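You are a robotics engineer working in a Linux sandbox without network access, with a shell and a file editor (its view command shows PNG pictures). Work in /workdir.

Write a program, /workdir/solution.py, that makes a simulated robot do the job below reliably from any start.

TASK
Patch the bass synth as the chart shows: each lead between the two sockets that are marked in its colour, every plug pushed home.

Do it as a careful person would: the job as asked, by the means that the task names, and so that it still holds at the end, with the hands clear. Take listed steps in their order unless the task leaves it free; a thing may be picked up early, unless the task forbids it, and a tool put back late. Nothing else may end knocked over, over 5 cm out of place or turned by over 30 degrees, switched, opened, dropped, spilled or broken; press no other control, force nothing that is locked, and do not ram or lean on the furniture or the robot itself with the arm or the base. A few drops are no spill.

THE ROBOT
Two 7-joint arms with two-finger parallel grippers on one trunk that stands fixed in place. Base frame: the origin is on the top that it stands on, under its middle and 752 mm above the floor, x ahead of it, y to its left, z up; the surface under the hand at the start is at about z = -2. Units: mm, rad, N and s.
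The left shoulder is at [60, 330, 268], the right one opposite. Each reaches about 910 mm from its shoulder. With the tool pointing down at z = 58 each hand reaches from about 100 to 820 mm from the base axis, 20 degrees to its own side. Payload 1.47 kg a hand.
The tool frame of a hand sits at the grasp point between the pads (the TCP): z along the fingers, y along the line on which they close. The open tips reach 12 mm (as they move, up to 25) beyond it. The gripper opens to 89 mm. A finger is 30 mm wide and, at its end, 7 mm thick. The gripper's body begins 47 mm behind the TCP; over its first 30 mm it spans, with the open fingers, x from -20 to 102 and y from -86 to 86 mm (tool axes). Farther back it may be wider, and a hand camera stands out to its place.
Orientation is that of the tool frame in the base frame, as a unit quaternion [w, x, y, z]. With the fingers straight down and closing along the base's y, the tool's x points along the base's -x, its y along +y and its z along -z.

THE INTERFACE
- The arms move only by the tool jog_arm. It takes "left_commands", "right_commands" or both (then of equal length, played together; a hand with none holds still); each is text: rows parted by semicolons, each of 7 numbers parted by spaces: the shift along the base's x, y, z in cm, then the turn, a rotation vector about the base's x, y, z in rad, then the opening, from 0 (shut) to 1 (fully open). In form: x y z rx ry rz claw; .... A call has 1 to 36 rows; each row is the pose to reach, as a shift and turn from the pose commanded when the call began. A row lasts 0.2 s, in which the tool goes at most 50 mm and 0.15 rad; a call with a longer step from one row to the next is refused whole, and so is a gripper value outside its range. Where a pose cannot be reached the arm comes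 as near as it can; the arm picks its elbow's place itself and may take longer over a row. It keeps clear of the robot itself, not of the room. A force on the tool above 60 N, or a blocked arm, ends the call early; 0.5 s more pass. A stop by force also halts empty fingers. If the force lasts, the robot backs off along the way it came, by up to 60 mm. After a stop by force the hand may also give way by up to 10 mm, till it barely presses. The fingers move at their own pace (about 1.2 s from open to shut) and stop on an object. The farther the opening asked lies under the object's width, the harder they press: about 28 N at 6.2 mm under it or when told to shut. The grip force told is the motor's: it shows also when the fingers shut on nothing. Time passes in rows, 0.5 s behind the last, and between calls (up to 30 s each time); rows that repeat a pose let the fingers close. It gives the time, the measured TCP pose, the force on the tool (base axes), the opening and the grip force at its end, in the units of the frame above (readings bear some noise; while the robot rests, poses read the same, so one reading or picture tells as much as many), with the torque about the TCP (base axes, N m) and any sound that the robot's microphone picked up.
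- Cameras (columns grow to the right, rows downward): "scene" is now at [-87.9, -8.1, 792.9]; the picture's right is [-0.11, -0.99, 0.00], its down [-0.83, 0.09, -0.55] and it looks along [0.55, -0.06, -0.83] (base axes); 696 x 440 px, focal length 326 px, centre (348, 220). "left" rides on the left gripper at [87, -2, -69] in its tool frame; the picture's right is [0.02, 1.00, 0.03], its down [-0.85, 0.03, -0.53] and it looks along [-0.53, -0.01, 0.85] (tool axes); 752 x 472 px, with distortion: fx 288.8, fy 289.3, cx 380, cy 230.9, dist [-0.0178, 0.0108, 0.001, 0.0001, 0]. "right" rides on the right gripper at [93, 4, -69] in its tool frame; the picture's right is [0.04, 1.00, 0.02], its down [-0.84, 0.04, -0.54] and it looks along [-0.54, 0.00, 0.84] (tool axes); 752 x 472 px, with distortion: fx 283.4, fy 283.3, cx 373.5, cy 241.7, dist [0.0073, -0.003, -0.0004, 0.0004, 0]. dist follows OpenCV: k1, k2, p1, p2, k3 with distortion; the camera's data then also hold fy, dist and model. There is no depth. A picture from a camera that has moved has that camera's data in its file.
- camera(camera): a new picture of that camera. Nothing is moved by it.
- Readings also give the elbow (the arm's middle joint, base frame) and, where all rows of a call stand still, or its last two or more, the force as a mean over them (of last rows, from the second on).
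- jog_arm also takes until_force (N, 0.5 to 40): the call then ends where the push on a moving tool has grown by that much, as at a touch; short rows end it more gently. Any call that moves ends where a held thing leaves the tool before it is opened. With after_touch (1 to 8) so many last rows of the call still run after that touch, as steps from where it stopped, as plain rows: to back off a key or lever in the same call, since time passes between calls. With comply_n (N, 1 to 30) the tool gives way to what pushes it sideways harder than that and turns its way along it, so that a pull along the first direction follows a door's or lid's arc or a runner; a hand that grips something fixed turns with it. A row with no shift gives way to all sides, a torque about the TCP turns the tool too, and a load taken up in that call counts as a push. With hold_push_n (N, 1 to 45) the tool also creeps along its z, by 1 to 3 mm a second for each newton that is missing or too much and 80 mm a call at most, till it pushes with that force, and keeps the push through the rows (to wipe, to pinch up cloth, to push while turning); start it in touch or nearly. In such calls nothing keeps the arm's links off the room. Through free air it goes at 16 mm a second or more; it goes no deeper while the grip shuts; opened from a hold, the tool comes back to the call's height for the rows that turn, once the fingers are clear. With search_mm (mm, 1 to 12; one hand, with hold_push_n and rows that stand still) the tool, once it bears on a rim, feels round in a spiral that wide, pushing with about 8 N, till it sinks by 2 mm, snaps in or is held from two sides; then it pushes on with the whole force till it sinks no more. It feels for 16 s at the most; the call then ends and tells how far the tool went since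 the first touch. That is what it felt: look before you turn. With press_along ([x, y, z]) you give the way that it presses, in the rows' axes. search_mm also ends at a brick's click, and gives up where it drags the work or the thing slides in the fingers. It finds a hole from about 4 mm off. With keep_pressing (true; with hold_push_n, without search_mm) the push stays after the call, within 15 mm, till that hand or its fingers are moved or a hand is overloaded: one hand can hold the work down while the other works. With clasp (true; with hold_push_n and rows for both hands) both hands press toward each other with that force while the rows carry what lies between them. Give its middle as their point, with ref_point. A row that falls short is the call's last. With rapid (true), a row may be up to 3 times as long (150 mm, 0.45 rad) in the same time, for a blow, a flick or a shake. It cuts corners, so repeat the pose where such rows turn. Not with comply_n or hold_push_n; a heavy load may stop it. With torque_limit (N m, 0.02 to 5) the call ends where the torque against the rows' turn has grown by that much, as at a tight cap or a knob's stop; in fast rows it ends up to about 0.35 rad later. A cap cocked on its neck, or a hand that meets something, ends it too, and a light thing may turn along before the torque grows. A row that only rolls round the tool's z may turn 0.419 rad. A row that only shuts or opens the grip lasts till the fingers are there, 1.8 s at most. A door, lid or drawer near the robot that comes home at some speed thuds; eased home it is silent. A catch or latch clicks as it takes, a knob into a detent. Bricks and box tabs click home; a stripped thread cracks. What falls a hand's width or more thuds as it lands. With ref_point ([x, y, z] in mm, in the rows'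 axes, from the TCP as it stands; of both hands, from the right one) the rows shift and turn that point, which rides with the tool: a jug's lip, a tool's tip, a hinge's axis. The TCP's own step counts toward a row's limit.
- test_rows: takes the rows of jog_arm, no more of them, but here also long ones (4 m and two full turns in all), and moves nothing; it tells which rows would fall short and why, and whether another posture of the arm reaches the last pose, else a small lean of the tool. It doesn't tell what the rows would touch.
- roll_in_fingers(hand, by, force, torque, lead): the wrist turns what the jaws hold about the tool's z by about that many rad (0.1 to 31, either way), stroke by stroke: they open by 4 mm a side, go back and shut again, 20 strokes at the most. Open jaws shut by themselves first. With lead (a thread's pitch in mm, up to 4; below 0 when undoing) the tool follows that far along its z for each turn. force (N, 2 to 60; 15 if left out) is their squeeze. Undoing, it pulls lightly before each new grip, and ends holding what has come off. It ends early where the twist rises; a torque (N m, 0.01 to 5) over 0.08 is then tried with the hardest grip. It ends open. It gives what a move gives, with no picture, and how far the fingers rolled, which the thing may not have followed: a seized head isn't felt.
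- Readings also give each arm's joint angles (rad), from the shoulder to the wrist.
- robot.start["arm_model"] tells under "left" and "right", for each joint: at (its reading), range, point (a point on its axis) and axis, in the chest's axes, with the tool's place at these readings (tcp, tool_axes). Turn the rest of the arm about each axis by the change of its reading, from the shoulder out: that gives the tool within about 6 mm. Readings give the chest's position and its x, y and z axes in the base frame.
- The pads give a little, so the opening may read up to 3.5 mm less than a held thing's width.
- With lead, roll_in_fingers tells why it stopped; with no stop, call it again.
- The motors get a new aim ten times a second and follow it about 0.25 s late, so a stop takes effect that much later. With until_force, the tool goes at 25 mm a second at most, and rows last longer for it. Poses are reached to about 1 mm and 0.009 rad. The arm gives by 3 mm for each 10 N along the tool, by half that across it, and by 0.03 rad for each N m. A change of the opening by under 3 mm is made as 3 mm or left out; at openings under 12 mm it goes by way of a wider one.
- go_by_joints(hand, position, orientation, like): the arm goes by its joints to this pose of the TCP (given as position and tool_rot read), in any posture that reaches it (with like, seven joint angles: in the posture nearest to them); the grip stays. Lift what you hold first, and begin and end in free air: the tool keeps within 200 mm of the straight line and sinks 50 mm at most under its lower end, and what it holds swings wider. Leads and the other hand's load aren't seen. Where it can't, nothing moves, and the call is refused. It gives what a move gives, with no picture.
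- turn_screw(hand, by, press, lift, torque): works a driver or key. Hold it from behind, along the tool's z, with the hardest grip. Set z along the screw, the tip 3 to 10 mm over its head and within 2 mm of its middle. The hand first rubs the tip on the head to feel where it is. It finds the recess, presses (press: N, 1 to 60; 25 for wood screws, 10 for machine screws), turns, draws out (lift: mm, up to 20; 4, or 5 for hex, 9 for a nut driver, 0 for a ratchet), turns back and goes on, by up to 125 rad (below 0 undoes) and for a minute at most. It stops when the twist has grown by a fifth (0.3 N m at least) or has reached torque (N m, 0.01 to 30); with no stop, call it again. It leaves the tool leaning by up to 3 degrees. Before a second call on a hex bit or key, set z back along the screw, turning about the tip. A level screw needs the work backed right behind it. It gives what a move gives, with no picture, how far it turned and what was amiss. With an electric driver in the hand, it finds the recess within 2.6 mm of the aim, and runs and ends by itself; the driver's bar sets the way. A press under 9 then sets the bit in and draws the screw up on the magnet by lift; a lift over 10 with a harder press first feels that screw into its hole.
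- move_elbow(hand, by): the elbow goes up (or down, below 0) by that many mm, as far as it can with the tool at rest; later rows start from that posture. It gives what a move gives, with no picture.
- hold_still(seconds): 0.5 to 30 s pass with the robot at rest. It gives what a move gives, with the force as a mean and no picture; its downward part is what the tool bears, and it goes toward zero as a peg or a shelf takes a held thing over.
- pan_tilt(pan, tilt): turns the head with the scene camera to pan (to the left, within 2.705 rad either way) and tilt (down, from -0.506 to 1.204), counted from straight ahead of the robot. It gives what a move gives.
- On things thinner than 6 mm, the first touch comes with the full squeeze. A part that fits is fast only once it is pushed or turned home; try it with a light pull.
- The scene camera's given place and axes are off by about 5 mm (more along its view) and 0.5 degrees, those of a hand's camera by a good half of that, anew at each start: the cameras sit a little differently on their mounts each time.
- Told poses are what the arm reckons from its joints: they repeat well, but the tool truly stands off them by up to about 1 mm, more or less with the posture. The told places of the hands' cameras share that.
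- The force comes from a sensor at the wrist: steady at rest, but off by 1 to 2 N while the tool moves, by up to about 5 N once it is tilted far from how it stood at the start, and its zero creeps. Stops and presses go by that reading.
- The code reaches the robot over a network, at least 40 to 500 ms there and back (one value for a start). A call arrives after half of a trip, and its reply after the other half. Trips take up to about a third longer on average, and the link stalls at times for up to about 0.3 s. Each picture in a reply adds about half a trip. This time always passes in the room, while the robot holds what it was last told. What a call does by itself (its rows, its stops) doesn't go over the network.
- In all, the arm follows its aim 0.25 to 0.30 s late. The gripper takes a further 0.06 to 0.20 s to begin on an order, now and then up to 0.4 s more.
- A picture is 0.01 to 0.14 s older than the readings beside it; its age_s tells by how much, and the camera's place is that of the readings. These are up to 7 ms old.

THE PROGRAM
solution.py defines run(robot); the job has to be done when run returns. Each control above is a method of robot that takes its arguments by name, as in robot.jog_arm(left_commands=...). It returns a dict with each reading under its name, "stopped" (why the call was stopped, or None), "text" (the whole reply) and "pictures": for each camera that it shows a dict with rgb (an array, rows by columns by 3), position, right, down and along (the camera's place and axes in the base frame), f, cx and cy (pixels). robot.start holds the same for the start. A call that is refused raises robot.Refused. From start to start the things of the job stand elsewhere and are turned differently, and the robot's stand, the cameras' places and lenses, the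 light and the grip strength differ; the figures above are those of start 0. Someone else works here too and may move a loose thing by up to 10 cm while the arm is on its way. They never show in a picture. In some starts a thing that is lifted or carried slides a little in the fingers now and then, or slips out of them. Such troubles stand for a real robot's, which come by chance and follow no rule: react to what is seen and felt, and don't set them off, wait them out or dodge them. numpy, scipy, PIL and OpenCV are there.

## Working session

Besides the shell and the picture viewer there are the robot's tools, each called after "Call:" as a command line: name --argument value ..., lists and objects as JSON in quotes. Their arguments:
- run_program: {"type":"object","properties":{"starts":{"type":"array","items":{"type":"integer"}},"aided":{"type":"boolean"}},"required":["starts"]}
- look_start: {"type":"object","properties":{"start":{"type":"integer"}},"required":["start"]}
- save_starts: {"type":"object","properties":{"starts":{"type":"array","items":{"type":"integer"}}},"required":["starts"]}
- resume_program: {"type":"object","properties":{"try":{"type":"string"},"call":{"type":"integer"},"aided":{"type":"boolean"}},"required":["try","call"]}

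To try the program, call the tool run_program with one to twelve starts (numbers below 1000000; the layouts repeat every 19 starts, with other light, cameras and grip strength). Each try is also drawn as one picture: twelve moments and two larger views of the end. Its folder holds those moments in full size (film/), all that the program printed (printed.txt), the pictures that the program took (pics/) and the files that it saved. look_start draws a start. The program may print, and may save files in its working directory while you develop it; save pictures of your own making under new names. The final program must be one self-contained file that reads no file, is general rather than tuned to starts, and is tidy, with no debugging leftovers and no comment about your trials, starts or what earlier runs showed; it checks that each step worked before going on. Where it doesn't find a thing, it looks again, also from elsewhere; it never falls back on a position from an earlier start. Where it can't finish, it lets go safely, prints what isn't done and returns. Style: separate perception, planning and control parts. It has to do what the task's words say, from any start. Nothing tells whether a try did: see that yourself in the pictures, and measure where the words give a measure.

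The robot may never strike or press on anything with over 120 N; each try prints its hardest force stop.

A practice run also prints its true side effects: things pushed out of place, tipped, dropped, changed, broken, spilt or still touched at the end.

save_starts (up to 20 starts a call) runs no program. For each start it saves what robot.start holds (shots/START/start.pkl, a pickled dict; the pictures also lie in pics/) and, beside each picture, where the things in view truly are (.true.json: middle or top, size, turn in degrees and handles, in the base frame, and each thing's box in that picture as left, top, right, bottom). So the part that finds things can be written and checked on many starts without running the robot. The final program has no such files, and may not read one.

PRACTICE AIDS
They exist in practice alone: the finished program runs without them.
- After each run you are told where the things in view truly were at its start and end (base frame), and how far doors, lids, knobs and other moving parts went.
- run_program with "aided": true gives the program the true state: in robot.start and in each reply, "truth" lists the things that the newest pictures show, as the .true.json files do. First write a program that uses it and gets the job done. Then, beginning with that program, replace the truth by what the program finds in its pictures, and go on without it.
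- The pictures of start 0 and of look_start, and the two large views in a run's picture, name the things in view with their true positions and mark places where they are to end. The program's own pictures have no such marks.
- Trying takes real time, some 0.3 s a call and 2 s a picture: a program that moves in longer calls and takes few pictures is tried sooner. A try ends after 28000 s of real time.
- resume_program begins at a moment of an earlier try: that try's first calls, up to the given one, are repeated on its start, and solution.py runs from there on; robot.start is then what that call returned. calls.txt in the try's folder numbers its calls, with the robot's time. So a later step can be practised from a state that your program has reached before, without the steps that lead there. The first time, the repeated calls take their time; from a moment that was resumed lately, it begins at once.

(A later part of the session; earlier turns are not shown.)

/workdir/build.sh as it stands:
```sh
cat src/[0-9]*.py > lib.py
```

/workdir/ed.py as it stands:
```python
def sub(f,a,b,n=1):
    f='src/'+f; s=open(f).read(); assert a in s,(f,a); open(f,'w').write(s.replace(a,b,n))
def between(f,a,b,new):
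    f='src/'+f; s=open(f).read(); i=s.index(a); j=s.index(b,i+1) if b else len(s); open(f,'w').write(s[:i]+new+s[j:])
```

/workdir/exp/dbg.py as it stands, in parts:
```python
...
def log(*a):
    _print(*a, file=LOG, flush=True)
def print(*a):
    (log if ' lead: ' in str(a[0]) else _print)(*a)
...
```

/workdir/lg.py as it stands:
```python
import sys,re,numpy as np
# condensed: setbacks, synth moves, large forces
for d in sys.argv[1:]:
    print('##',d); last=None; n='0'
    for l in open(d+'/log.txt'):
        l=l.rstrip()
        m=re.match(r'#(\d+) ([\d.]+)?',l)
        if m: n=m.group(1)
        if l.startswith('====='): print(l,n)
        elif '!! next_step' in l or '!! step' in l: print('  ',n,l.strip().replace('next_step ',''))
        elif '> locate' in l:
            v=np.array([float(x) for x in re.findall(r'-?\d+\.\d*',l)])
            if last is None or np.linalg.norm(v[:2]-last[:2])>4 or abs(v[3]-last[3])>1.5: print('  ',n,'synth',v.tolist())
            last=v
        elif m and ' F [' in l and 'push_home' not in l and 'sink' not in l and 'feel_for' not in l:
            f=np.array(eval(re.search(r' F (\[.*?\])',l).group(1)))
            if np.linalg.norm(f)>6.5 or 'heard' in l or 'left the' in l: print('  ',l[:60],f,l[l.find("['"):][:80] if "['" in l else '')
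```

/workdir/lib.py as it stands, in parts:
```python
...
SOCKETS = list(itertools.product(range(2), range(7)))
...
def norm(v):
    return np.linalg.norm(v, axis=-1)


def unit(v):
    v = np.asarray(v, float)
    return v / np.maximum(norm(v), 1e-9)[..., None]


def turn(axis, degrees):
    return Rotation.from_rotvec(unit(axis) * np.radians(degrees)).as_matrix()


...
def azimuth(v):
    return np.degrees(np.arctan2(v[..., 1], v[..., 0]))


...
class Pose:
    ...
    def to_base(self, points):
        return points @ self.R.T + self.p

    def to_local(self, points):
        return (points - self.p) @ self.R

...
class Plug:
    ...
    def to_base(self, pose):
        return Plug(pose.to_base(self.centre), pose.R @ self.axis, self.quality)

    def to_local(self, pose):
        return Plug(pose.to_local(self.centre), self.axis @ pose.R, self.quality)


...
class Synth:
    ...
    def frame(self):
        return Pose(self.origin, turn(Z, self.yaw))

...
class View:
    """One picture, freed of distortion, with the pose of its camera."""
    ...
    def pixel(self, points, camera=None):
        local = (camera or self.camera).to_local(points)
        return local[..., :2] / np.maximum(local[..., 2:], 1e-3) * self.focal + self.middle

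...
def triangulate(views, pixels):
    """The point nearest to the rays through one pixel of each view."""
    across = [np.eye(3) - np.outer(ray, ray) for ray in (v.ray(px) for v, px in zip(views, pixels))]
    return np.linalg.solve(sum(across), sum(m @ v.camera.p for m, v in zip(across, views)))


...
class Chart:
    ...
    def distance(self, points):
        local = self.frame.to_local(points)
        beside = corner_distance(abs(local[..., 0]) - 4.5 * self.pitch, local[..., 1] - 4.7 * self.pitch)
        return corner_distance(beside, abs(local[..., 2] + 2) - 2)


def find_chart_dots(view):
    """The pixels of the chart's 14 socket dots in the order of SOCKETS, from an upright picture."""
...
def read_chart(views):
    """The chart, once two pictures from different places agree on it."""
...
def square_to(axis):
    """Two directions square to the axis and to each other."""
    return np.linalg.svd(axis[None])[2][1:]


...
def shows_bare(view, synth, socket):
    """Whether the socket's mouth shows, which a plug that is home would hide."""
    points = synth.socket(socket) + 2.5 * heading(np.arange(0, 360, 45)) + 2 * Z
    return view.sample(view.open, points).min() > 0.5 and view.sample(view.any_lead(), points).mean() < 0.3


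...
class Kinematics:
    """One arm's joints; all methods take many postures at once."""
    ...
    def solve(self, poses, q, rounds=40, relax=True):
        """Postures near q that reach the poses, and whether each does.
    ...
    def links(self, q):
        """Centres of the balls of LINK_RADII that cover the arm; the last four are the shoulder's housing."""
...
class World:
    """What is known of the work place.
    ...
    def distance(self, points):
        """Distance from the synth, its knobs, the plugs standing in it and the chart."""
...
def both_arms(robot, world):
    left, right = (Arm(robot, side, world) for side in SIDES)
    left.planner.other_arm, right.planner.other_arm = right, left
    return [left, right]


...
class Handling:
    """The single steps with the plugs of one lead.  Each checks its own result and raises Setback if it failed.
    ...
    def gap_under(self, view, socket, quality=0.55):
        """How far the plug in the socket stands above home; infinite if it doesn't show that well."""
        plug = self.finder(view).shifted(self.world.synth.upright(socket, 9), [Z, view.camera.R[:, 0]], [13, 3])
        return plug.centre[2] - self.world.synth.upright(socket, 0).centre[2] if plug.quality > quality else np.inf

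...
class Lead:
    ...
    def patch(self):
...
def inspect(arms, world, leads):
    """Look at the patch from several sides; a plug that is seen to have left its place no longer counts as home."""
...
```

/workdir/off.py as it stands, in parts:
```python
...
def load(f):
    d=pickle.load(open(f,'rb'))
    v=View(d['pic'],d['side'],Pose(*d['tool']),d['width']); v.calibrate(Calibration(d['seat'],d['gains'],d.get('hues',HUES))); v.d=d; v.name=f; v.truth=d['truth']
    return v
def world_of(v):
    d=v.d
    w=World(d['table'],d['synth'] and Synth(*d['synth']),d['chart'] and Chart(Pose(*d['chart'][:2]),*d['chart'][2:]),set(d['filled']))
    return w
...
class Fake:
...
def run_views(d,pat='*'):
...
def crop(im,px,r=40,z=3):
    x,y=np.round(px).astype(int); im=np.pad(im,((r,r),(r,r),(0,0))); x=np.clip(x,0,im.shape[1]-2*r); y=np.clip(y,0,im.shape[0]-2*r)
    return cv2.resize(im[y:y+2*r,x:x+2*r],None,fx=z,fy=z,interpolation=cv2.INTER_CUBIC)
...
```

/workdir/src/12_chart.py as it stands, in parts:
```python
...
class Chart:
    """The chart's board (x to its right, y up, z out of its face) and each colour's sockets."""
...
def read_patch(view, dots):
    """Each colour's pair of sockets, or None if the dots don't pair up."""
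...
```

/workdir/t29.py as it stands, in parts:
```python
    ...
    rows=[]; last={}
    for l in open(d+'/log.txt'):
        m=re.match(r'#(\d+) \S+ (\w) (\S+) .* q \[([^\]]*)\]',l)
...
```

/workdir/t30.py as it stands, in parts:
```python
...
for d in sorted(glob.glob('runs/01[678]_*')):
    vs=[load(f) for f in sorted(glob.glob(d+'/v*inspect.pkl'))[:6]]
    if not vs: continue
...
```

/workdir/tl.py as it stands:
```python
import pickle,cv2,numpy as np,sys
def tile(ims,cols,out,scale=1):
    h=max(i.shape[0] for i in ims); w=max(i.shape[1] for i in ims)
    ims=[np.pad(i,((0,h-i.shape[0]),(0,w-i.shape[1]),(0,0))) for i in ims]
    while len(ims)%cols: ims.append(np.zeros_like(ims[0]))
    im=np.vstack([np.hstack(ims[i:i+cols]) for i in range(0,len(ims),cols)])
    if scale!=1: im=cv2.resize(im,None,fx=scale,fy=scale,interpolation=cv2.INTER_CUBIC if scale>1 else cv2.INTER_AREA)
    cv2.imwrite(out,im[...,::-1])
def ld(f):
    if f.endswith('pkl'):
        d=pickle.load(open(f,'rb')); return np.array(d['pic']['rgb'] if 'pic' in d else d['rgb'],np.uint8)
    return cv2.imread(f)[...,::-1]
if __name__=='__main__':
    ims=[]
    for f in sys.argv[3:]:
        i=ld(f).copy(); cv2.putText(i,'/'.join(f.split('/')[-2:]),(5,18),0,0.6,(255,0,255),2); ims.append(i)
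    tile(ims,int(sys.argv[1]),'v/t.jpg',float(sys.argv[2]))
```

```bash
cd /workdir && cat > t31.py <<'E'
from off import *
ims=[]
for d in sys.argv[1:]:
    vs=[load(f) for f in sorted(glob.glob(d+'/v*inspect.pkl'))[-6:]]; w=world_of(vs[-1]); H=Handling(w,None,'purple')
    out=[]
    for s in w.chart.patch['purple']:
        g=np.array([H.gap_under(v,s,0.75) for v in vs]); out.append((s,g[np.isfinite(g)].round(1).tolist(),sum(shows_bare(v,w.synth,s) for v in vs)))
    v=max(vs,key=lambda v:v.camera.p[0]-0.3*v.camera.p[1]); im=crop(v.rgb,v.pixel(w.synth.origin+25*Z),140,1.4)[70:-70].copy()
    cv2.putText(im,d[-4:],(5,20),0,.7,(255,255,0),2); ims.append(im); print(d[-4:],out,'snaps',open(d+'/log.txt').read().count('snap'))
while len(ims)%4: ims.append(0*ims[0])
cv2.imwrite('v/t.jpg',np.vstack([np.hstack(ims[i:i+4]) for i in range(0,len(ims),4)])[...,::-1])
E
python3 t31.py runs/023_*
```

```text
2014 [((0, 1), [5.0, 4.7, 3.8, -1.6], np.int64(0)), ((1, 1), [], np.int64(0))] snaps 12
2016 [((0, 1), [5.2, 3.3], np.int64(0)), ((1, 1), [4.7, 1.5], np.int64(0))] snaps 12
2017 [((0, 1), [-0.1, 3.4, 4.8], np.int64(0)), ((1, 1), [1.5, 4.2], np.int64(0))] snaps 12
2018 [((0, 1), [3.5, 1.9, 4.7], np.int64(0)), ((1, 1), [3.9, 5.5], np.int64(0))] snaps 12
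2019 [((0, 1), [3.4, 5.2, 3.4], np.int64(0)), ((1, 1), [2.4, 2.6, 3.2], np.int64(0))] snaps 12
2024 [((0, 1), [4.3, 2.9, 2.8, 3.9], np.int64(0)), ((1, 1), [3.4, 1.0, 2.4, 3.8], np.int64(0))] snaps 12
2028 [((0, 1), [3.8, 2.6, 2.9], np.int64(0)), ((1, 1), [3.1], np.int64(0))] snaps 12
2029 [((0, 1), [2.7, 2.0, 5.2], np.int64(0)), ((1, 1), [5.8], np.int64(0))] snaps 12
2030 [((0, 1), [4.8, 2.6, 0.9, 2.7], np.int64(0)), ((1, 1), [2.7], np.int64(0))] snaps 12
2031 [((0, 1), [3.8, 3.0, 5.3], np.int64(0)), ((1, 1), [0.8, 3.8], np.int64(0))] snaps 12
```

View /workdir/v/t.jpg

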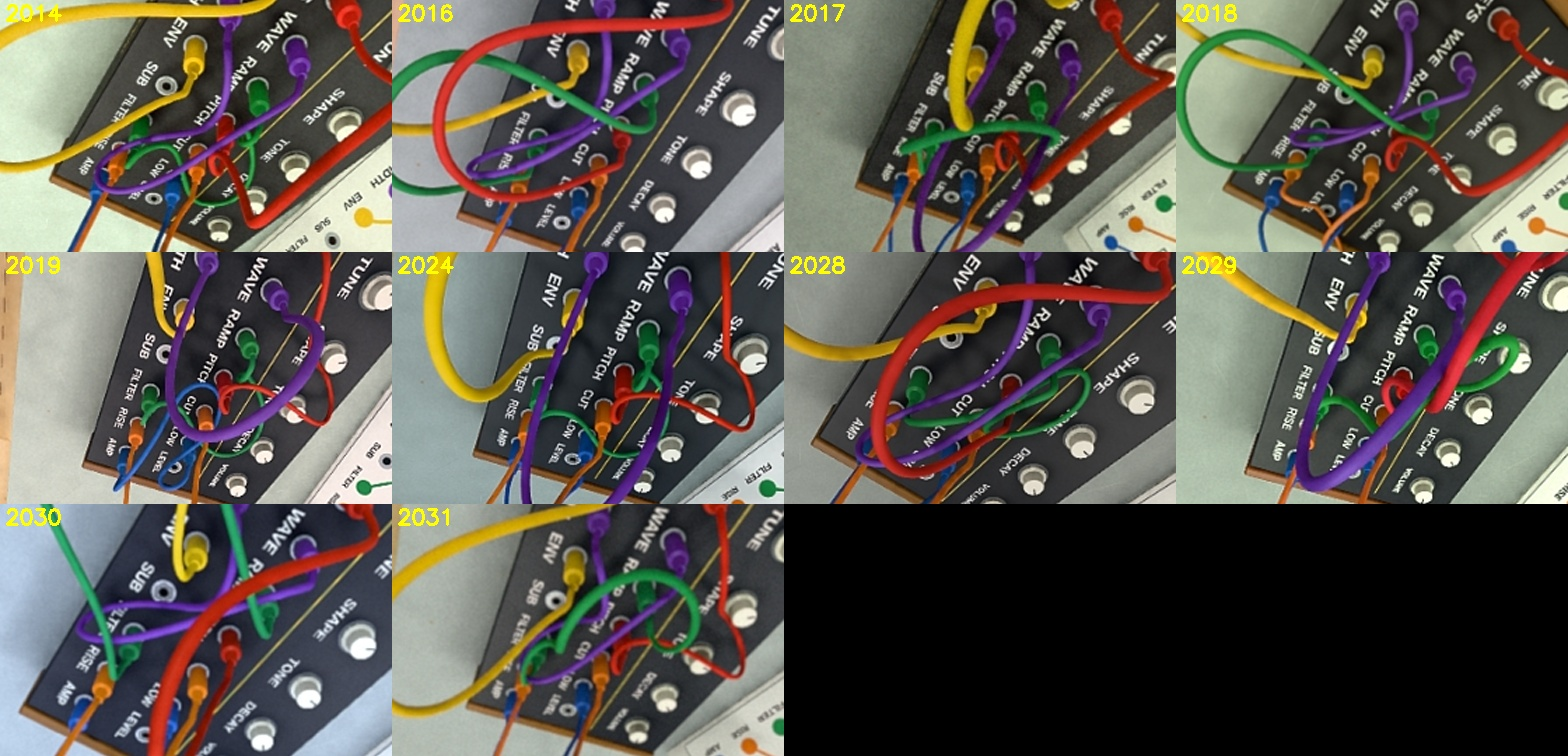

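```bash
cd /workdir && sed -n 372,400p runs/023_start2031/log.txt | cut -c1-260; echo; sed -n 334,342p runs/023_start2030/log.txt | cut -c1-260; python3 lg.py runs/023_* | grep -v "=====\|synth" | cut -c1-150 | head -50
```

```text
   > travel = Course(cost -1.3 None q [-0.3 -0.7 -0.   2.3 -0.   1.5 -2.4] z [ 0.  0. -1.])
#294 627.8 r grip<find_loose_plug [319.8, -479.7, 340.0] F [0.0, -0.3, -0.1] w 88.6   
#295 631.6 r swing<travel<find_loose_plug [488.7, -339.2, 241.9] F [-0.4, 0.4, -0.9] w 88.6 q [-0.  -0.4  0.   2.5  0.   0.7 -0. ] dq 0.01  
   > travel = Course(cost 0.0 None q [-0.  -0.4  0.   2.5  0.   0.7 -0. ] z [ 0.3  0.  -0.9])
   pic v0296_find_loose_plug 631.6
#297 633.4 r swing<travel<find_loose_plug [428.8, -248.5, 241.9] F [-0.4, 0.4, -0.9] w 88.6 q [ 0.2 -0.6  0.   2.6 -0.1  0.7  0.3] dq 0.01  
   > travel = Course(cost 0.0 None q [ 0.2 -0.6  0.   2.6 -0.1  0.7  0.3] z [ 0.3  0.  -0.9])
   pic v0298_find_loose_plug 633.4
   > locate = [Synth([567.8  13.6  62.5] 8.0) 0.89]
   > lying = [Plug([ 465.3 -367.4    5.5] [-0.98, -0.19, 0.0] q0.93) Plug([ 453.4 -328.2    5.5] [-0.99, -0.17, 0.0] q0.93)]
#299 635.8 r grip<pick_up [428.9, -249.2, 242.0] F [-0.4, 0.1, -0.9] w 55.4   
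#300 638.2 r swing<travel<pick_up [476.6, -314.4, 199.8] F [0.1, -0.5, 0.7] w 55.4 q [ 0.2  0.1 -0.1  1.9 -0.1  1.4  1.6] dq 0.05  
#301 640.6 r swing<travel<pick_up [480.5, -364.2, 149.2] F [0.3, -1.1, 3.1] w 55.4 q [ 0.2  0.9 -0.3  1.2 -0.   2.1  2.8] dq 0.05  
   > travel = Course(cost 1.5 Grasp(Plug([ 465.3 -367.4    5.5] [-0.98, -0.19, 0.0] q0.93) lean 60 roll 0) q [ 0.2  0.8 -0.3  1.2 -0.1  2.1  2.8] z [-0.8 -0.2 -0.5])
#302 644.6 r pick_up [480.1, -364.5, 69.4] F [0.5, -1.0, 3.0] w 55.4  {'until_force': 4.0} 
   pic v0303_pick_up 644.6
   > again = Plug([ 465.3 -367.9    5.5] [-0.98, -0.19, 0.0] q0.99)
#304 646.3 r grip<pick_up [480.2, -364.5, 69.7] F [0.3, -0.9, 2.9] w 27.7   
#305 647.9 r pick_up [480.2, -365.4, 38.4] F [0.3, -0.8, 3.1] w 27.7   ['the right upper arm leant on something, up to 5 N']
#306 652.0 r pick_up [481.0, -364.4, 23.7] F [0.3, -0.8, 2.9] w 27.7 M [0.1, -0.31, -0.11]  {'until_force': 3} ['the right upper arm leant on something, up to 19 N', 'stopped in row 17 (right hand): FORCE']
#307 653.0 r pick_up [481.0, -364.4, 23.8] F [0.3, -0.9, 2.9] w 27.7   ['the right upper arm leant on something, up to 12 N']
#308 654.5 r grip<pinch<close_on [480.9, -364.4, 24.5] F [0.3, -0.9, 3.3] w 14.4   ['the right upper arm leant on something, up to 11 N']
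#309 660.3 r pick_up [479.8, -365.2, 148.9] F [0.4, -1.1, 2.5] w 14.4  {'until_force': 4.0} ['the right upper arm leant on something, up to 11 N']
#310 664.9 r glide [518.4, -331.8, 222.4] F [0.3, -1.2, 1.9] w 14.4  {'until_force': 4.0} 
#311 666.2 r swing<glide<travel [518.5, -331.5, 223.1] F [0.4, -1.2, 1.8] w 14.4 q [ 0.3  0.7 -0.5  1.2  0.2  2.   2. ] dq 0.01  
#312 671.4 r glide [549.3, -305.7, 322.7] F [0.3, -0.9, 1.0] w 14.4  {'until_force': 4.0} 
#313 677.2 r glide [563.1, -296.4, 449.7] F [0.3, -0.7, 0.5] w 14.4  {'until_force': 4.0} 
#314 679.0 r swing<glide<travel [563.1, -295.9, 449.8] F [0.4, -0.4, 0.5] w 14.4 q [ 0.4  0.3 -0.8  1.2  0.7  1.9  0.4] dq 0.00  
#315 685.8 r glide [542.2, -312.9, 593.8] F [-0.2, -0.1, 0.4] w 14.4  {'until_force': 4.0} 

#262 658.0 l swing<travel<park [524.0, 231.8, 332.7] F [0.2, -0.4, 0.0] w 20.9 q [ 0.3 -0.1 -0.   1.9 -0.2  1.3 -1.8] dq 0.02  
#263 660.4 l swing<travel<park [319.8, 479.9, 339.6] F [0.2, 0.1, 0.4] w 20.9 q [-0.5 -0.6 -0.   2.3 -0.   1.5 -1.6] dq 0.04  
   > travel = Course(cost -1.6 None q [-0.5 -0.6  0.   2.3  0.   1.5 -1.6] z [ 0.  0. -1.])
#264 662.9 r grip<find_loose_plug [320.3, -479.6, 339.8] F [-0.6, 0.4, 0.0] w 88.7   
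#265 670.8 r swing<travel<find_loose_plug [318.5, -495.7, 299.7] F [-0.5, 0.2, 0.0] w 88.7 q [-0.3 -0.7 -0.3  2.5 -0.   1.3 -1.7] dq 0.01  
#266 672.8 r swing<travel<find_loose_plug [285.2, -576.4, 233.7] F [-0.4, -0.2, 0.0] w 88.7 q [-1.  -0.6  0.   2.7  0.4  1.  -1.2] dq 0.03  ['the right upper arm leant on something, up to 5 N']
   > travel = Course(cost 0.5 None q [-1.  -0.6  0.   2.7  0.4  1.  -1.2] z [ 0.3  0.  -0.9])
   pic v0267_find_loose_plug 672.8
#268 675.5 r swing<travel<find_loose_plug [232.8, -519.8, 234.3] F [-0.2, 0.1, -0.2] w 88.7 q [-1.1 -0.8 -0.   2.7  0.3  1.3 -1.7] dq 0.05  
## runs/023_start2014
## runs/023_start2016
## runs/023_start2017
## runs/023_start2018
## runs/023_start2019
## runs/023_start2024
## runs/023_start2028
   #158 335.0 l pick_up [539.4, 348.4, 24.5] F [-2.7, -0.6, 6.4 [-2.7 -0.6  6.4] ['stopped in row 16 (left hand): FORCE']
   #399 843.1 l pick_up [461.3, 333.2, 24.5] F [-2.3, -0.8, 6.3 [-2.3 -0.8  6.3] ['stopped in row 15 (left hand): FORCE']
   #509 1084.2 l pick_up [382.8, 354.7, 24.6] F [-2.0, -0.4, 6. [-2.  -0.4  6.7] ['stopped in row 16 (left hand): FORCE']
## runs/023_start2029
   124 !! the hanging plug could not be caught
## runs/023_start2030
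## runs/023_start2031
```

```bash
cd /workdir && head -c 600 runs/023_start2031/calls.txt; echo; sed -n 305,306p runs/023_start2031/calls.txt | cut -c1-300; ls runs/023_start2031/pics | head -8; cat > t32.py <<'E'
from off import *
np.set_printoptions(precision=2)
d='runs/023_start2031'; v=load(d+'/v0303_pick_up.pkl'); w=world_of(v); a=both_arms(Fake(17),w)[1]; K=a.kinematics
print(K.points,K.axes,K.rest); print(w.chart.frame,w.chart.pitch)
q=v.d['q'][None]
for z in (149,69,38,24):
    q1,_=K.solve([Pose(np.r_[v.tool.p[:2],z],v.tool.R)],q,10,relax=False); L=K.links(q1)[0]
    c=w.distance(L)-K.LINK_RADII; print(z,q1[0],c[:8].round(),c[-4:].round())
print(np.c_[L,w.chart.frame.to_local(L)][np.r_[0:8,-4:0]].round())
E
python3 t32.py
```

```text
1 2.2 s go_by_joints
2 3.8 s go_by_joints
3 5.2 s go_by_joints
4 5.5 s camera
5 7.2 s go_by_joints
6 7.4 s camera
7 9.5 s go_by_joints
8 9.7 s camera
9 12.4 s go_by_joints
10 13.9 s go_by_joints
11 14.2 s camera
12 16.1 s go_by_joints
13 16.4 s camera
14 22.8 s go_by_joints
15 23.2 s camera
16 25.1 s go_by_joints
17 25.3 s camera
18 27.3 s go_by_joints
19 27.5 s camera
20 29.4 s go_by_joints
21 31.9 s go_by_joints
22 34.0 s go_by_joints
23 36.7 s go_by_joints
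24 36.9 s camera
25 39.0 s go_by_joints
26 39.2 s camera
27 46.5 s go_by_joints
28 46.7 s camera
29 48.6 s go_by_joints
30 48.8 s camera
305 647.9 s jog_arm
306 652.0 s jog_arm
000_left.json
000_left.png
000_right.json
000_right.png
000_scene.json
000_scene.png
005_left.json
005_left.png
[[  60.  -330.   267.9]
 [  60.  -330.   267.9]
 [ -16.6 -481.9  506.5]
 [  27.3 -466.   530.7]
 [ 330.1 -288.8  544.7]
 [ 330.1 -288.8  544.7]
 [ 392.4 -245.2  447.7]] [[ 0.    0.    1.  ]
 [-0.89  0.45  0.  ]
 [-0.26 -0.52  0.81]
 [-0.48  0.8   0.35]
 [ 0.81  0.56 -0.17]
 [-0.57  0.82  0.  ]
 [-0.    0.   -1.  ]] [ 1.1  -0.62 -0.66  2.27 -0.37  1.4  -2.53]
Pose(p=array([275.33, -14.8 ,  89.07]), R=array([[ 0.1 , -0.57,  0.82],
       [ 0.99, -0.  , -0.12],
       [ 0.07,  0.82,  0.56]])) 45.28750652548231
149 [ 0.23  0.85 -0.32  1.23 -0.04  2.1   2.82] [ 71. 104. 142. 184. 182. 181. 180. 180.] [49. 33. 33. 50.]
69 [ 0.21  0.97 -0.3   1.26 -0.01  1.96  2.85] [ 63.  95. 133. 175. 174. 173. 172. 173.] [49. 28. 24. 39.]
38 [ 0.21  1.03 -0.29  1.25  0.01  1.91  2.86] [ 59.  91. 129. 171. 170. 169. 169. 169.] [48. 25. 19. 34.]
24 [ 0.2   1.05 -0.29  1.24  0.01  1.9   2.86] [ 58.  89. 127. 170. 168. 167. 167. 167.] [48. 24. 17. 31.]
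[[ 185. -304.  340. -278.  259.  102.]
 [ 226. -296.  364. -264.  256.  149.]
 [ 268. -287.  389. -249.  252.  195.]
 [ 309. -279.  413. -235.  248.  242.]
 [ 316. -281.  402. -237.  236.  242.]
 [ 323. -283.  391. -240.  223.  241.]
 [ 330. -286.  380. -242.  210.  241.]
 [ 337. -288.  369. -245.  197.  241.]
 [  45. -259.  268. -253.  278.  -58.]
 [  80. -252.  288. -241.  275.  -20.]
 [ 114. -245.  307. -229.  272.   18.]
 [ 148. -238.  327. -217.  269.   57.]]
```

```bash
cd /workdir && ls runs/023_start2031/film runs/023_start2031/*scene.png; python3 - <<'E'
import cv2,glob
fs=sorted(glob.glob('runs/023_start2031/film/*'))
for f in fs: print(f,cv2.imread(f).shape if f.endswith('png') else '')
E
```

```text
runs/023_start2031/v0051_ease_scene.png

runs/023_start2031/film:
00_0s.png
01_46s.png
02_100s.png
03_152s.png
04_264s.png
05_371s.png
06_588s.png
07_833s.png
08_1030s.png
09_1215s.png
10_1505s.png
11_1710s.png
runs/023_start2031/film/00_0s.png (400, 640, 3)
runs/023_start2031/film/01_46s.png (400, 640, 3)
runs/023_start2031/film/02_100s.png (400, 640, 3)
runs/023_start2031/film/03_152s.png (400, 640, 3)
runs/023_start2031/film/04_264s.png (400, 640, 3)
runs/023_start2031/film/05_371s.png (400, 640, 3)
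runs/023_start2031/film/06_588s.png (400, 640, 3)
runs/023_start2031/film/07_833s.png (400, 640, 3)
runs/023_start2031/film/08_1030s.png (400, 640, 3)
runs/023_start2031/film/09_1215s.png (400, 640, 3)
runs/023_start2031/film/10_1505s.png (400, 640, 3)
runs/023_start2031/film/11_1710s.png (400, 640, 3)
```

```bash
cd /workdir && cat > t33.py <<'E'
from off import *
np.set_printoptions(precision=2)
for d in sorted(glob.glob('runs/023_*')+glob.glob('runs/018_*')+glob.glob('runs/017_*'),key=lambda d:int(d.split('start')[1])%19):
    try: vs,w=run_views(d,'*view_chart')
    except Exception as e: print(d,e); continue
    if w is None or not vs: continue
    c=read_chart(vs); dots=[find_chart_dots(v) for v in vs]; R=c.frame.R
    P=c.frame.to_base(np.array([[col-3,.5-row,0] for row,col in SOCKETS])*c.pitch)
    print(d[5:],int(d.split('start')[1])%19,len(vs),c.frame.p.round(),'pitch %.1f roll %.1f yaw %.1f tilt %.1f'%(c.pitch,np.degrees(R[2,0]),azimuth(R[:,0])-90,np.degrees(np.arcsin(R[2,2]))),'h %.0f'%(c.frame.p[2]-w.table),'base %.0f'%norm(vs[0].camera.p-vs[1].camera.p),'res',[round(norm(v.pixel(P)-x).max(),1).item() for v,x in zip(vs,dots) if x is not None],'corners',c.frame.to_base(np.array([[-4.5,4.7,0],[4.5,4.7,0]])*c.pitch).round().ravel())
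    if d.endswith('2031'):
        ims=[]
        for v,x in zip(vs,dots):
            im=v.rgb.copy()
            for p in x: cv2.circle(im,tuple(p.round().astype(int)),2,(255,0,255),-1)
            cv2.polylines(im,[v.pixel(c.frame.to_base(np.array([[-4.5,-1.5,0],[-4.5,4.7,0],[4.5,4.7,0],[4.5,-1.5,0]])*c.pitch)).round().astype(np.int32)],False,(255,0,255))
            ims.append(im)
        cv2.imwrite('v/t.jpg',np.hstack(ims)[...,::-1])
E
python3 t33.py
```

```text
023_start2014 0 2 [282.   6.  77.] pitch 47.2 roll -0.2 yaw 5.0 tilt 29.6 h 79 base 71 res [11.7, 10.7] corners [ 192. -214.  271.  155.  209.  269.]
018_start381 1 2 [242.  40.  71.] pitch 47.0 roll -0.2 yaw 6.2 tilt 29.5 h 80 base 73 res [12.1, 11.3] corners [ 157. -182.  264.  111.  239.  263.]
017_start191 1 2 [242.  40.  73.] pitch 47.0 roll -0.4 yaw 6.3 tilt 28.2 h 81 base 71 res [8.8, 8.6] corners [ 162. -180.  269.  115.  240.  266.]
023_start2016 2 2 [291. -25.  78.] pitch 46.7 roll -0.1 yaw 0.1 tilt 33.6 h 83 base 61 res [9.5, 8.8] corners [ 170. -235.  261.  169.  185.  260.]
023_start2017 3 2 [271. -61.  80.] pitch 46.9 roll 0.5 yaw 2.9 tilt 29.0 h 80 base 73 res [11.9, 11.6] corners [ 175. -279.  271.  153.  142.  274.]
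023_start2018 4 2 [236.  14.  74.] pitch 47.0 roll -0.1 yaw -1.6 tilt 30.4 h 81 base 72 res [11.6, 10.3] corners [ 118. -194.  265.  130.  229.  264.]
023_start2019 5 2 [256. -20.  80.] pitch 47.1 roll 0.5 yaw 11.1 tilt 30.0 h 81 base 72 res [10.2, 9.8] corners [ 189. -250.  270.  107.  165.  273.]
018_start386 6 2 [219.  33.  75.] pitch 47.0 roll 0.1 yaw 1.8 tilt 30.1 h 81 base 73 res [11.5, 11.4] corners [ 115. -182.  266.  102.  241.  267.]
017_start196 6 2 [223.  29.  76.] pitch 46.7 roll -0.8 yaw 1.3 tilt 30.9 h 82 base 73 res [10.4, 10.1] corners [ 115. -182.  267.  105.  239.  261.]
018_start387 7 2 [274.  -9.  81.] pitch 47.0 roll -0.4 yaw -3.9 tilt 29.7 h 81 base 73 res [9.3, 8.6] corners [ 150. -211.  274.  179.  211.  271.]
018_start388 8 2 [241.  39.  82.] pitch 46.6 roll -0.4 yaw 7.3 tilt 30.5 h 82 base 74 res [13.8, 12.5] corners [ 157. -182.  272.  104.  234.  269.]
017_start198 8 2 [239.  39.  78.] pitch 47.2 roll -0.1 yaw 7.5 tilt 29.2 h 79 base 73 res [12.8, 11.1] corners [ 160. -186.  271.  104.  235.  271.]
018_start389 9 3 [238. -10.  75.] pitch 47.3 roll 0.9 yaw -7.8 tilt 28.2 h 79 base 47 res [14.6, 13.3, 13.4] corners [ 105. -209.  268.  162.  212.  274.]
017_start199 9 2 [239.  -9.  78.] pitch 46.9 roll -0.3 yaw -6.5 tilt 30.6 h 81 base 80 res [10.5, 9.8] corners [ 104. -205.  269.  152.  215.  266.]
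023_start2024 10 2 [253.  -9.  73.] pitch 46.7 roll 0.3 yaw 5.7 tilt 30.5 h 82 base 79 res [10.6, 10.6] corners [ 163. -230.  261.  122.  188.  264.]
018_start391 11 2 [229.  -2.  71.] pitch 47.4 roll -0.8 yaw -1.7 tilt 28.9 h 80 base 73 res [10.5, 8.9] corners [ 116. -209.  269.  128.  217.  263.]
018_start392 12 2 [261. -37.  72.] pitch 47.2 roll 0.4 yaw -1.4 tilt 28.8 h 80 base 73 res [10.1, 9.0] corners [ 149. -248.  265.  159.  177.  268.]
017_start202 12 2 [260. -36.  73.] pitch 47.1 roll -0.2 yaw -1.6 tilt 30.8 h 82 base 72 res [11.1, 10.3] corners [ 141. -244.  264.  153.  180.  263.]
018_start393 13 2 [285. -19.  79.] pitch 47.4 roll 0.3 yaw 11.3 tilt 28.9 h 79 base 79 res [13.2, 12.7] corners [ 221. -251.  273.  138.  168.  275.]
017_start203 13 2 [283. -20.  77.] pitch 47.6 roll -0.0 yaw 10.9 tilt 30.8 h 77 base 81 res [12.6, 11.9] corners [ 212. -252.  269.  130.  169.  269.]
023_start2028 14 2 [237. -28.  81.] pitch 46.8 roll -0.4 yaw -5.6 tilt 27.6 h 82 base 72 res [11.9, 10.8] corners [ 116. -227.  277.  156.  192.  274.]
023_start2029 15 3 [252. -42.  68.] pitch 47.7 roll -0.0 yaw 5.3 tilt 28.1 h 76 base 48 res [9.9, 9.2, 8.6] corners [ 167. -265.  266.  127.  162.  266.]
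017_start205 15 2 [257. -42.  71.] pitch 47.5 roll 1.0 yaw 4.4 tilt 28.5 h 79 base 62 res [9.5, 8.5] corners [ 167. -267.  264.  134.  160.  271.]
023_start2030 16 2 [233. -26.  71.] pitch 47.1 roll 0.1 yaw -7.0 tilt 28.9 h 80 base 72 res [11.5, 11.6] corners [ 101. -224.  264.  152.  197.  265.]
017_start206 16 2 [233. -26.  70.] pitch 47.3 roll -0.1 yaw -6.7 tilt 31.2 h 79 base 71 res [8.4, 7.5] corners [  94. -224.  261.  143.  199.  260.]
023_start2031 17 3 [275. -15.  89.] pitch 45.3 roll 4.1 yaw -5.8 tilt 34.1 h 91 base 47 res [13.0, 12.7, 9.9] corners [ 135. -218.  250.  175.  187.  279.]
017_start207 17 3 [265. -11.  77.] pitch 47.2 roll -2.3 yaw -0.2 tilt 28.7 h 79 base 47 res [14.4, 12.2, 13.3] corners [ 158. -215.  280.  159.  209.  263.]
018_start398 18 2 [247.  -0.  74.] pitch 47.1 roll 0.0 yaw -8.1 tilt 29.1 h 79 base 74 res [11.3, 10.0] corners [ 111. -195.  267.  170.  225.  268.]
017_start208 18 2 [248.   0.  76.] pitch 46.9 roll -0.4 yaw -7.5 tilt 29.8 h 81 base 73 res [12.4, 11.4] corners [ 112. -193.  269.  167.  225.  266.]
```

View /workdir/v/t.jpg

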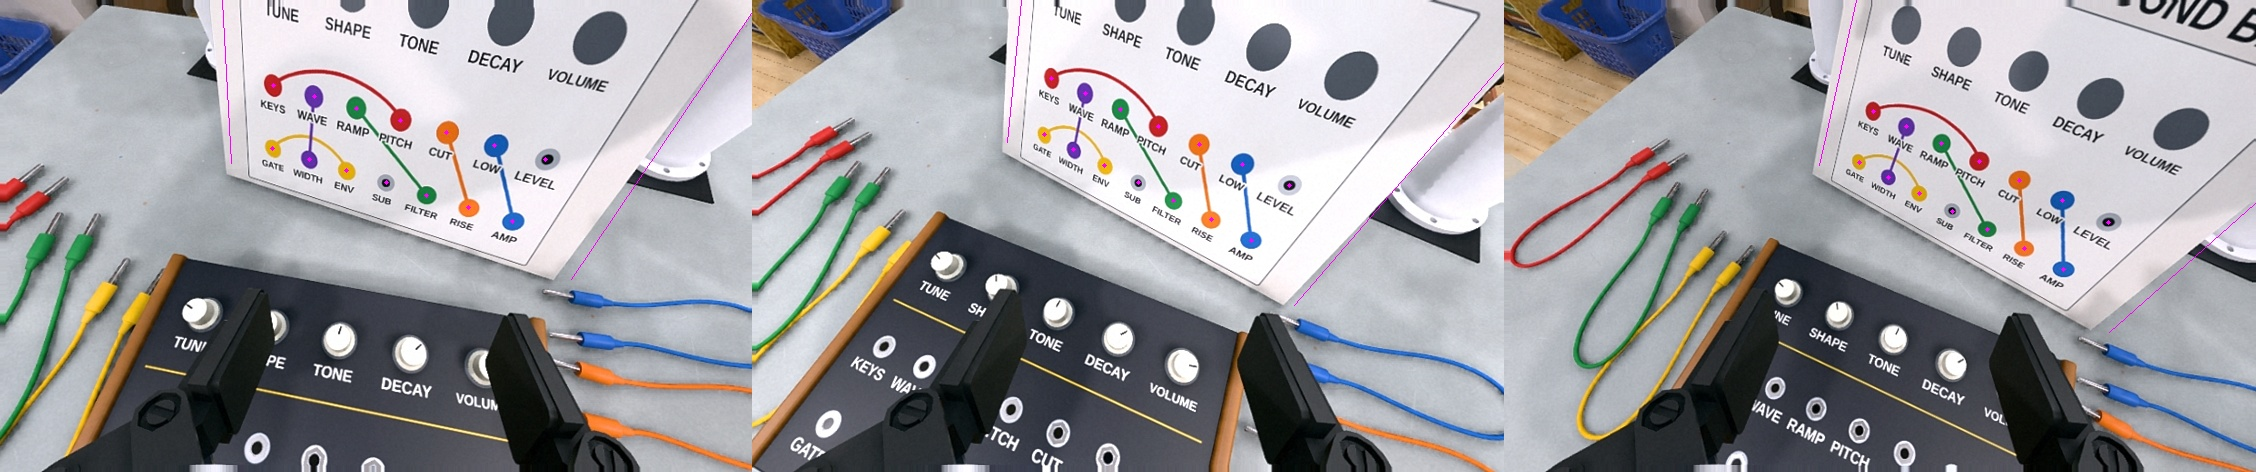

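```bash
cd /workdir && cat > e.py <<'E'
from ed import *
between('12_chart.py','def read_chart',None,'''def fit_chart(views, dots, patch):
    """The chart as a board that stands level and has its dots where the pictures show them."""
    plan = np.array([[col - 3, 0.5 - row, 0] for row, col in SOCKETS])

    def frame(x):
        return Pose(x[:3], turn(Z, x[3]) @ turn(X, x[4]))

    def errors(x):
        points = frame(x).to_base(plan * [x[5], x[6], 0])
        return (np.array([view.pixel(points) for view in views]) - dots).ravel()

    rough = np.array([triangulate(views, pixels) for pixels in zip(*dots)])
    step = (rough[6] - rough[0]) / 6
    x = least_squares(errors, np.r_[rough.mean(0), azimuth(step), 70, norm(step), norm(step)], loss="soft_l1").x
    return Chart(frame(x), x[5], patch)


def read_chart(views):
    """The chart, once two pictures from different places agree on it."""
    seen = [(view, dots, read_patch(view, dots)) for view in views if (dots := find_chart_dots(view)) is not None]
    for (one, _, patch), (other, _, other_patch) in itertools.combinations(seen, 2):
        if patch and patch == other_patch and norm(one.camera.p - other.camera.p) > 50:
            return fit_chart(*zip(*[(view, dots) for view, dots, read in seen if read == patch]), patch)
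    return None
''')
E
python3 e.py; sed -i "s/,'res',\[round(norm(v.pixel(P)-x).max(),1).item() for v,x in zip(vs,dots) if x is not None\]//" t33.py; python3 t33.py; cat > t34.py <<'E'
from off import *
ims=[]
for d in ['023_start2031','023_start2030','018_start391','018_start388']:
    d='runs/'+d; vs,w=run_views(d,'*view_chart'); c=read_chart(vs)
    j=json.load(open(d+'/pics/000_scene.json')); j['rgb']=cv2.imread(d+'/pics/000_scene.png')[...,::-1]; v=View(j); im=cv2.resize(v.rgb,None,fx=3,fy=3,interpolation=cv2.INTER_CUBIC)
    cv2.polylines(im,[(3*v.pixel(c.frame.to_base(np.array([[-4.5,-1.5,0],[-4.5,4.7,0],[4.5,4.7,0],[4.5,-1.5,0]])*c.pitch))+1).round().astype(np.int32)],False,(255,0,255))
    x,y=(3*v.pixel(c.frame.to_base(np.array([0,3.,0])*c.pitch))).astype(int); ims.append(im[y-130:y+130,x-450:x+450])
cv2.imwrite('v/t2.jpg',np.vstack([np.hstack(ims[:2]),np.hstack(ims[2:])])[...,::-1])
E
python3 t34.py
```

```text
023_start2014 0 2 [282.   6.  77.] pitch 47.0 roll 0.0 yaw 4.8 tilt 29.8 h 79 base 71 corners [ 191. -214.  269.  155.  208.  269.]
018_start381 1 2 [242.  39.  71.] pitch 47.1 roll 0.0 yaw 6.1 tilt 30.0 h 80 base 73 corners [ 154. -183.  263.  110.  239.  263.]
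017_start191 1 2 [242.  40.  73.] pitch 47.0 roll 0.0 yaw 6.0 tilt 29.6 h 81 base 71 corners [ 156. -182.  265.  112.  238.  265.]
023_start2016 2 2 [291. -25.  77.] pitch 46.7 roll 0.0 yaw 0.1 tilt 30.1 h 82 base 61 corners [ 181. -236.  267.  181.  185.  267.]
023_start2017 3 2 [271. -61.  80.] pitch 47.0 roll 0.0 yaw 3.1 tilt 30.7 h 80 base 73 corners [ 170. -279.  270.  147.  144.  270.]
023_start2018 4 2 [236.  14.  74.] pitch 47.1 roll 0.0 yaw -1.7 tilt 30.1 h 81 base 72 corners [ 119. -195.  266.  131.  229.  266.]
023_start2019 5 2 [256. -19.  80.] pitch 47.3 roll 0.0 yaw 11.5 tilt 29.8 h 81 base 72 corners [ 190. -250.  272.  105.  167.  272.]
018_start386 6 2 [219.  33.  75.] pitch 47.0 roll 0.0 yaw 1.8 tilt 30.2 h 81 base 73 corners [ 115. -182.  266.  101.  241.  266.]
017_start196 6 2 [223.  28.  75.] pitch 46.8 roll 0.0 yaw 0.8 tilt 30.5 h 82 base 73 corners [ 114. -184.  265.  108.  237.  265.]
018_start387 7 2 [274.  -9.  81.] pitch 46.9 roll 0.0 yaw -4.3 tilt 30.3 h 81 base 73 corners [ 147. -211.  271.  179.  210.  271.]
018_start388 8 2 [241.  39.  81.] pitch 46.9 roll 0.0 yaw 7.0 tilt 30.0 h 82 base 74 corners [ 157. -184.  272.  106.  235.  272.]
017_start198 8 2 [239.  39.  78.] pitch 47.1 roll 0.0 yaw 7.5 tilt 29.2 h 79 base 73 corners [ 160. -186.  271.  105.  235.  271.]
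018_start389 9 3 [238.  -9.  76.] pitch 47.2 roll 0.0 yaw -6.8 tilt 30.3 h 80 base 47 corners [ 102. -207.  268.  153.  215.  268.]
017_start199 9 2 [239.  -9.  78.] pitch 46.9 roll 0.0 yaw -6.8 tilt 29.5 h 81 base 80 corners [ 106. -206.  270.  157.  214.  270.]
023_start2024 10 2 [253.  -9.  73.] pitch 46.7 roll 0.0 yaw 5.9 tilt 30.0 h 82 base 79 corners [ 166. -229.  264.  123.  189.  264.]
018_start391 11 2 [229.  -2.  72.] pitch 47.2 roll 0.0 yaw -2.2 tilt 29.7 h 80 base 73 corners [ 111. -210.  264.  128.  214.  264.]
018_start392 12 2 [261. -36.  73.] pitch 47.2 roll 0.0 yaw -1.1 tilt 29.7 h 80 base 73 corners [ 147. -246.  265.  155.  178.  265.]
017_start202 12 2 [260. -36.  73.] pitch 47.1 roll 0.0 yaw -1.7 tilt 30.1 h 82 base 72 corners [ 143. -245.  265.  155.  179.  265.]
018_start393 13 2 [285. -19.  79.] pitch 47.5 roll 0.0 yaw 11.5 tilt 29.9 h 79 base 79 corners [ 218. -251.  273.  133.  168.  273.]
017_start203 13 2 [283. -20.  77.] pitch 47.5 roll 0.0 yaw 10.9 tilt 30.2 h 77 base 81 corners [ 213. -251.  270.  132.  169.  270.]
023_start2028 14 2 [237. -28.  81.] pitch 47.0 roll 0.0 yaw -5.8 tilt 29.9 h 82 base 72 corners [ 107. -227.  272.  150.  193.  272.]
023_start2029 15 3 [257. -41.  74.] pitch 47.0 roll 0.0 yaw 5.3 tilt 29.5 h 82 base 48 corners [ 168. -262.  266.  129.  160.  266.]
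017_start205 15 2 [257. -41.  72.] pitch 47.1 roll 0.0 yaw 5.3 tilt 30.3 h 79 base 62 corners [ 165. -262.  263.  126.  160.  263.]
023_start2030 16 2 [233. -26.  71.] pitch 47.2 roll 0.0 yaw -6.9 tilt 29.6 h 80 base 72 corners [  98. -224.  264.  149.  198.  264.]
017_start206 16 2 [233. -26.  70.] pitch 47.3 roll 0.0 yaw -6.8 tilt 29.4 h 79 base 71 corners [ 100. -225.  264.  150.  198.  264.]
023_start2031 17 3 [267. -13.  79.] pitch 46.9 roll 0.0 yaw -2.1 tilt 30.7 h 81 base 47 corners [ 147. -220.  269.  162.  202.  269.]
017_start207 17 3 [266. -12.  79.] pitch 47.1 roll 0.0 yaw -2.1 tilt 29.7 h 81 base 47 corners [ 149. -220.  271.  164.  203.  271.]
018_start398 18 2 [247.   0.  74.] pitch 47.2 roll 0.0 yaw -8.0 tilt 30.0 h 79 base 74 corners [ 108. -195.  266.  167.  226.  266.]
017_start208 18 2 [248.  -0.  76.] pitch 47.0 roll 0.0 yaw -7.8 tilt 29.6 h 81 base 73 corners [ 111. -195.  268.  168.  224.  268.]
```

View /workdir/v/t2.jpg

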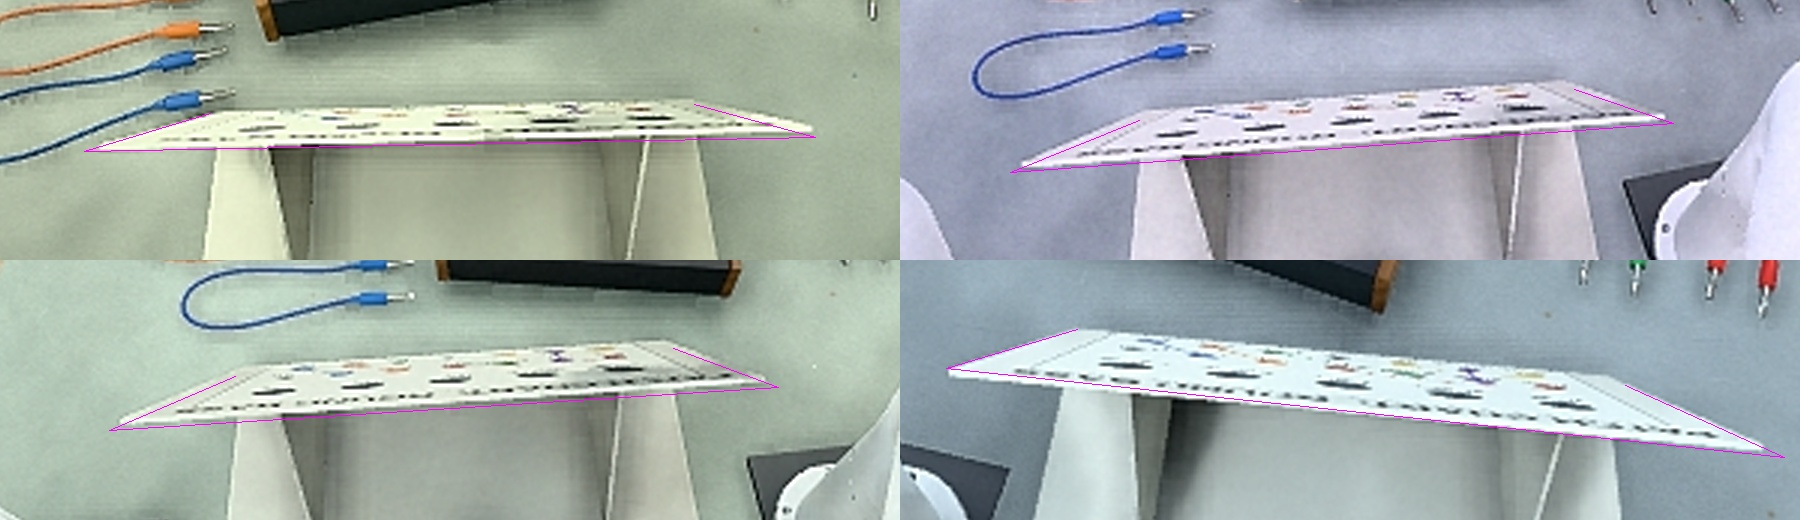

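```bash
cd /workdir && cat > t35.py <<'E'
from off import *
ims=[]
for k,side in [(1033,'right'),(1052,'right'),(1014,'right'),(1023,'right'),(1053,'left'),(1053,'right'),(1015,'left'),(1049,'left')]:
    F=Fake(k); a=[a for a in both_arms(F,World(0.)) if a.side==side][0]; v=View(F.start['pictures']['scene'])
    im=cv2.resize(v.rgb,None,fx=2,fy=2,interpolation=cv2.INTER_CUBIC); im=(255*(im/255.)**3).astype(np.uint8); L=a.kinematics.links(a.q[None])[0]
    for i in list(range(4))+list(range(len(L)-int(os.environ.get('NH',4)),len(L))):
        s=unit(L[i]-v.camera.p); e=square_to(s); t=np.radians(np.arange(0,360,10))[:,None]
        P=L[i]+Kinematics.LINK_RADII[i]*(np.cos(t)*e[0]+np.sin(t)*e[1])
        cv2.polylines(im,[(2*v.pixel(P)+.5).round().astype(np.int32)],True,(255,0,255) if i>4 else (0,160,255))
    c=crop(im,2*v.pixel(a.kinematics.points[0]),190,1).copy(); cv2.putText(c,f'{k} {a.q[:3]}',(3,15),0,.5,(255,0,0),1); ims.append(c)
cv2.imwrite('v/t2.jpg',np.vstack([np.hstack(ims[:4]),np.hstack(ims[4:])])[...,::-1])
E
python3 t35.py
```

```text
(no output)
```

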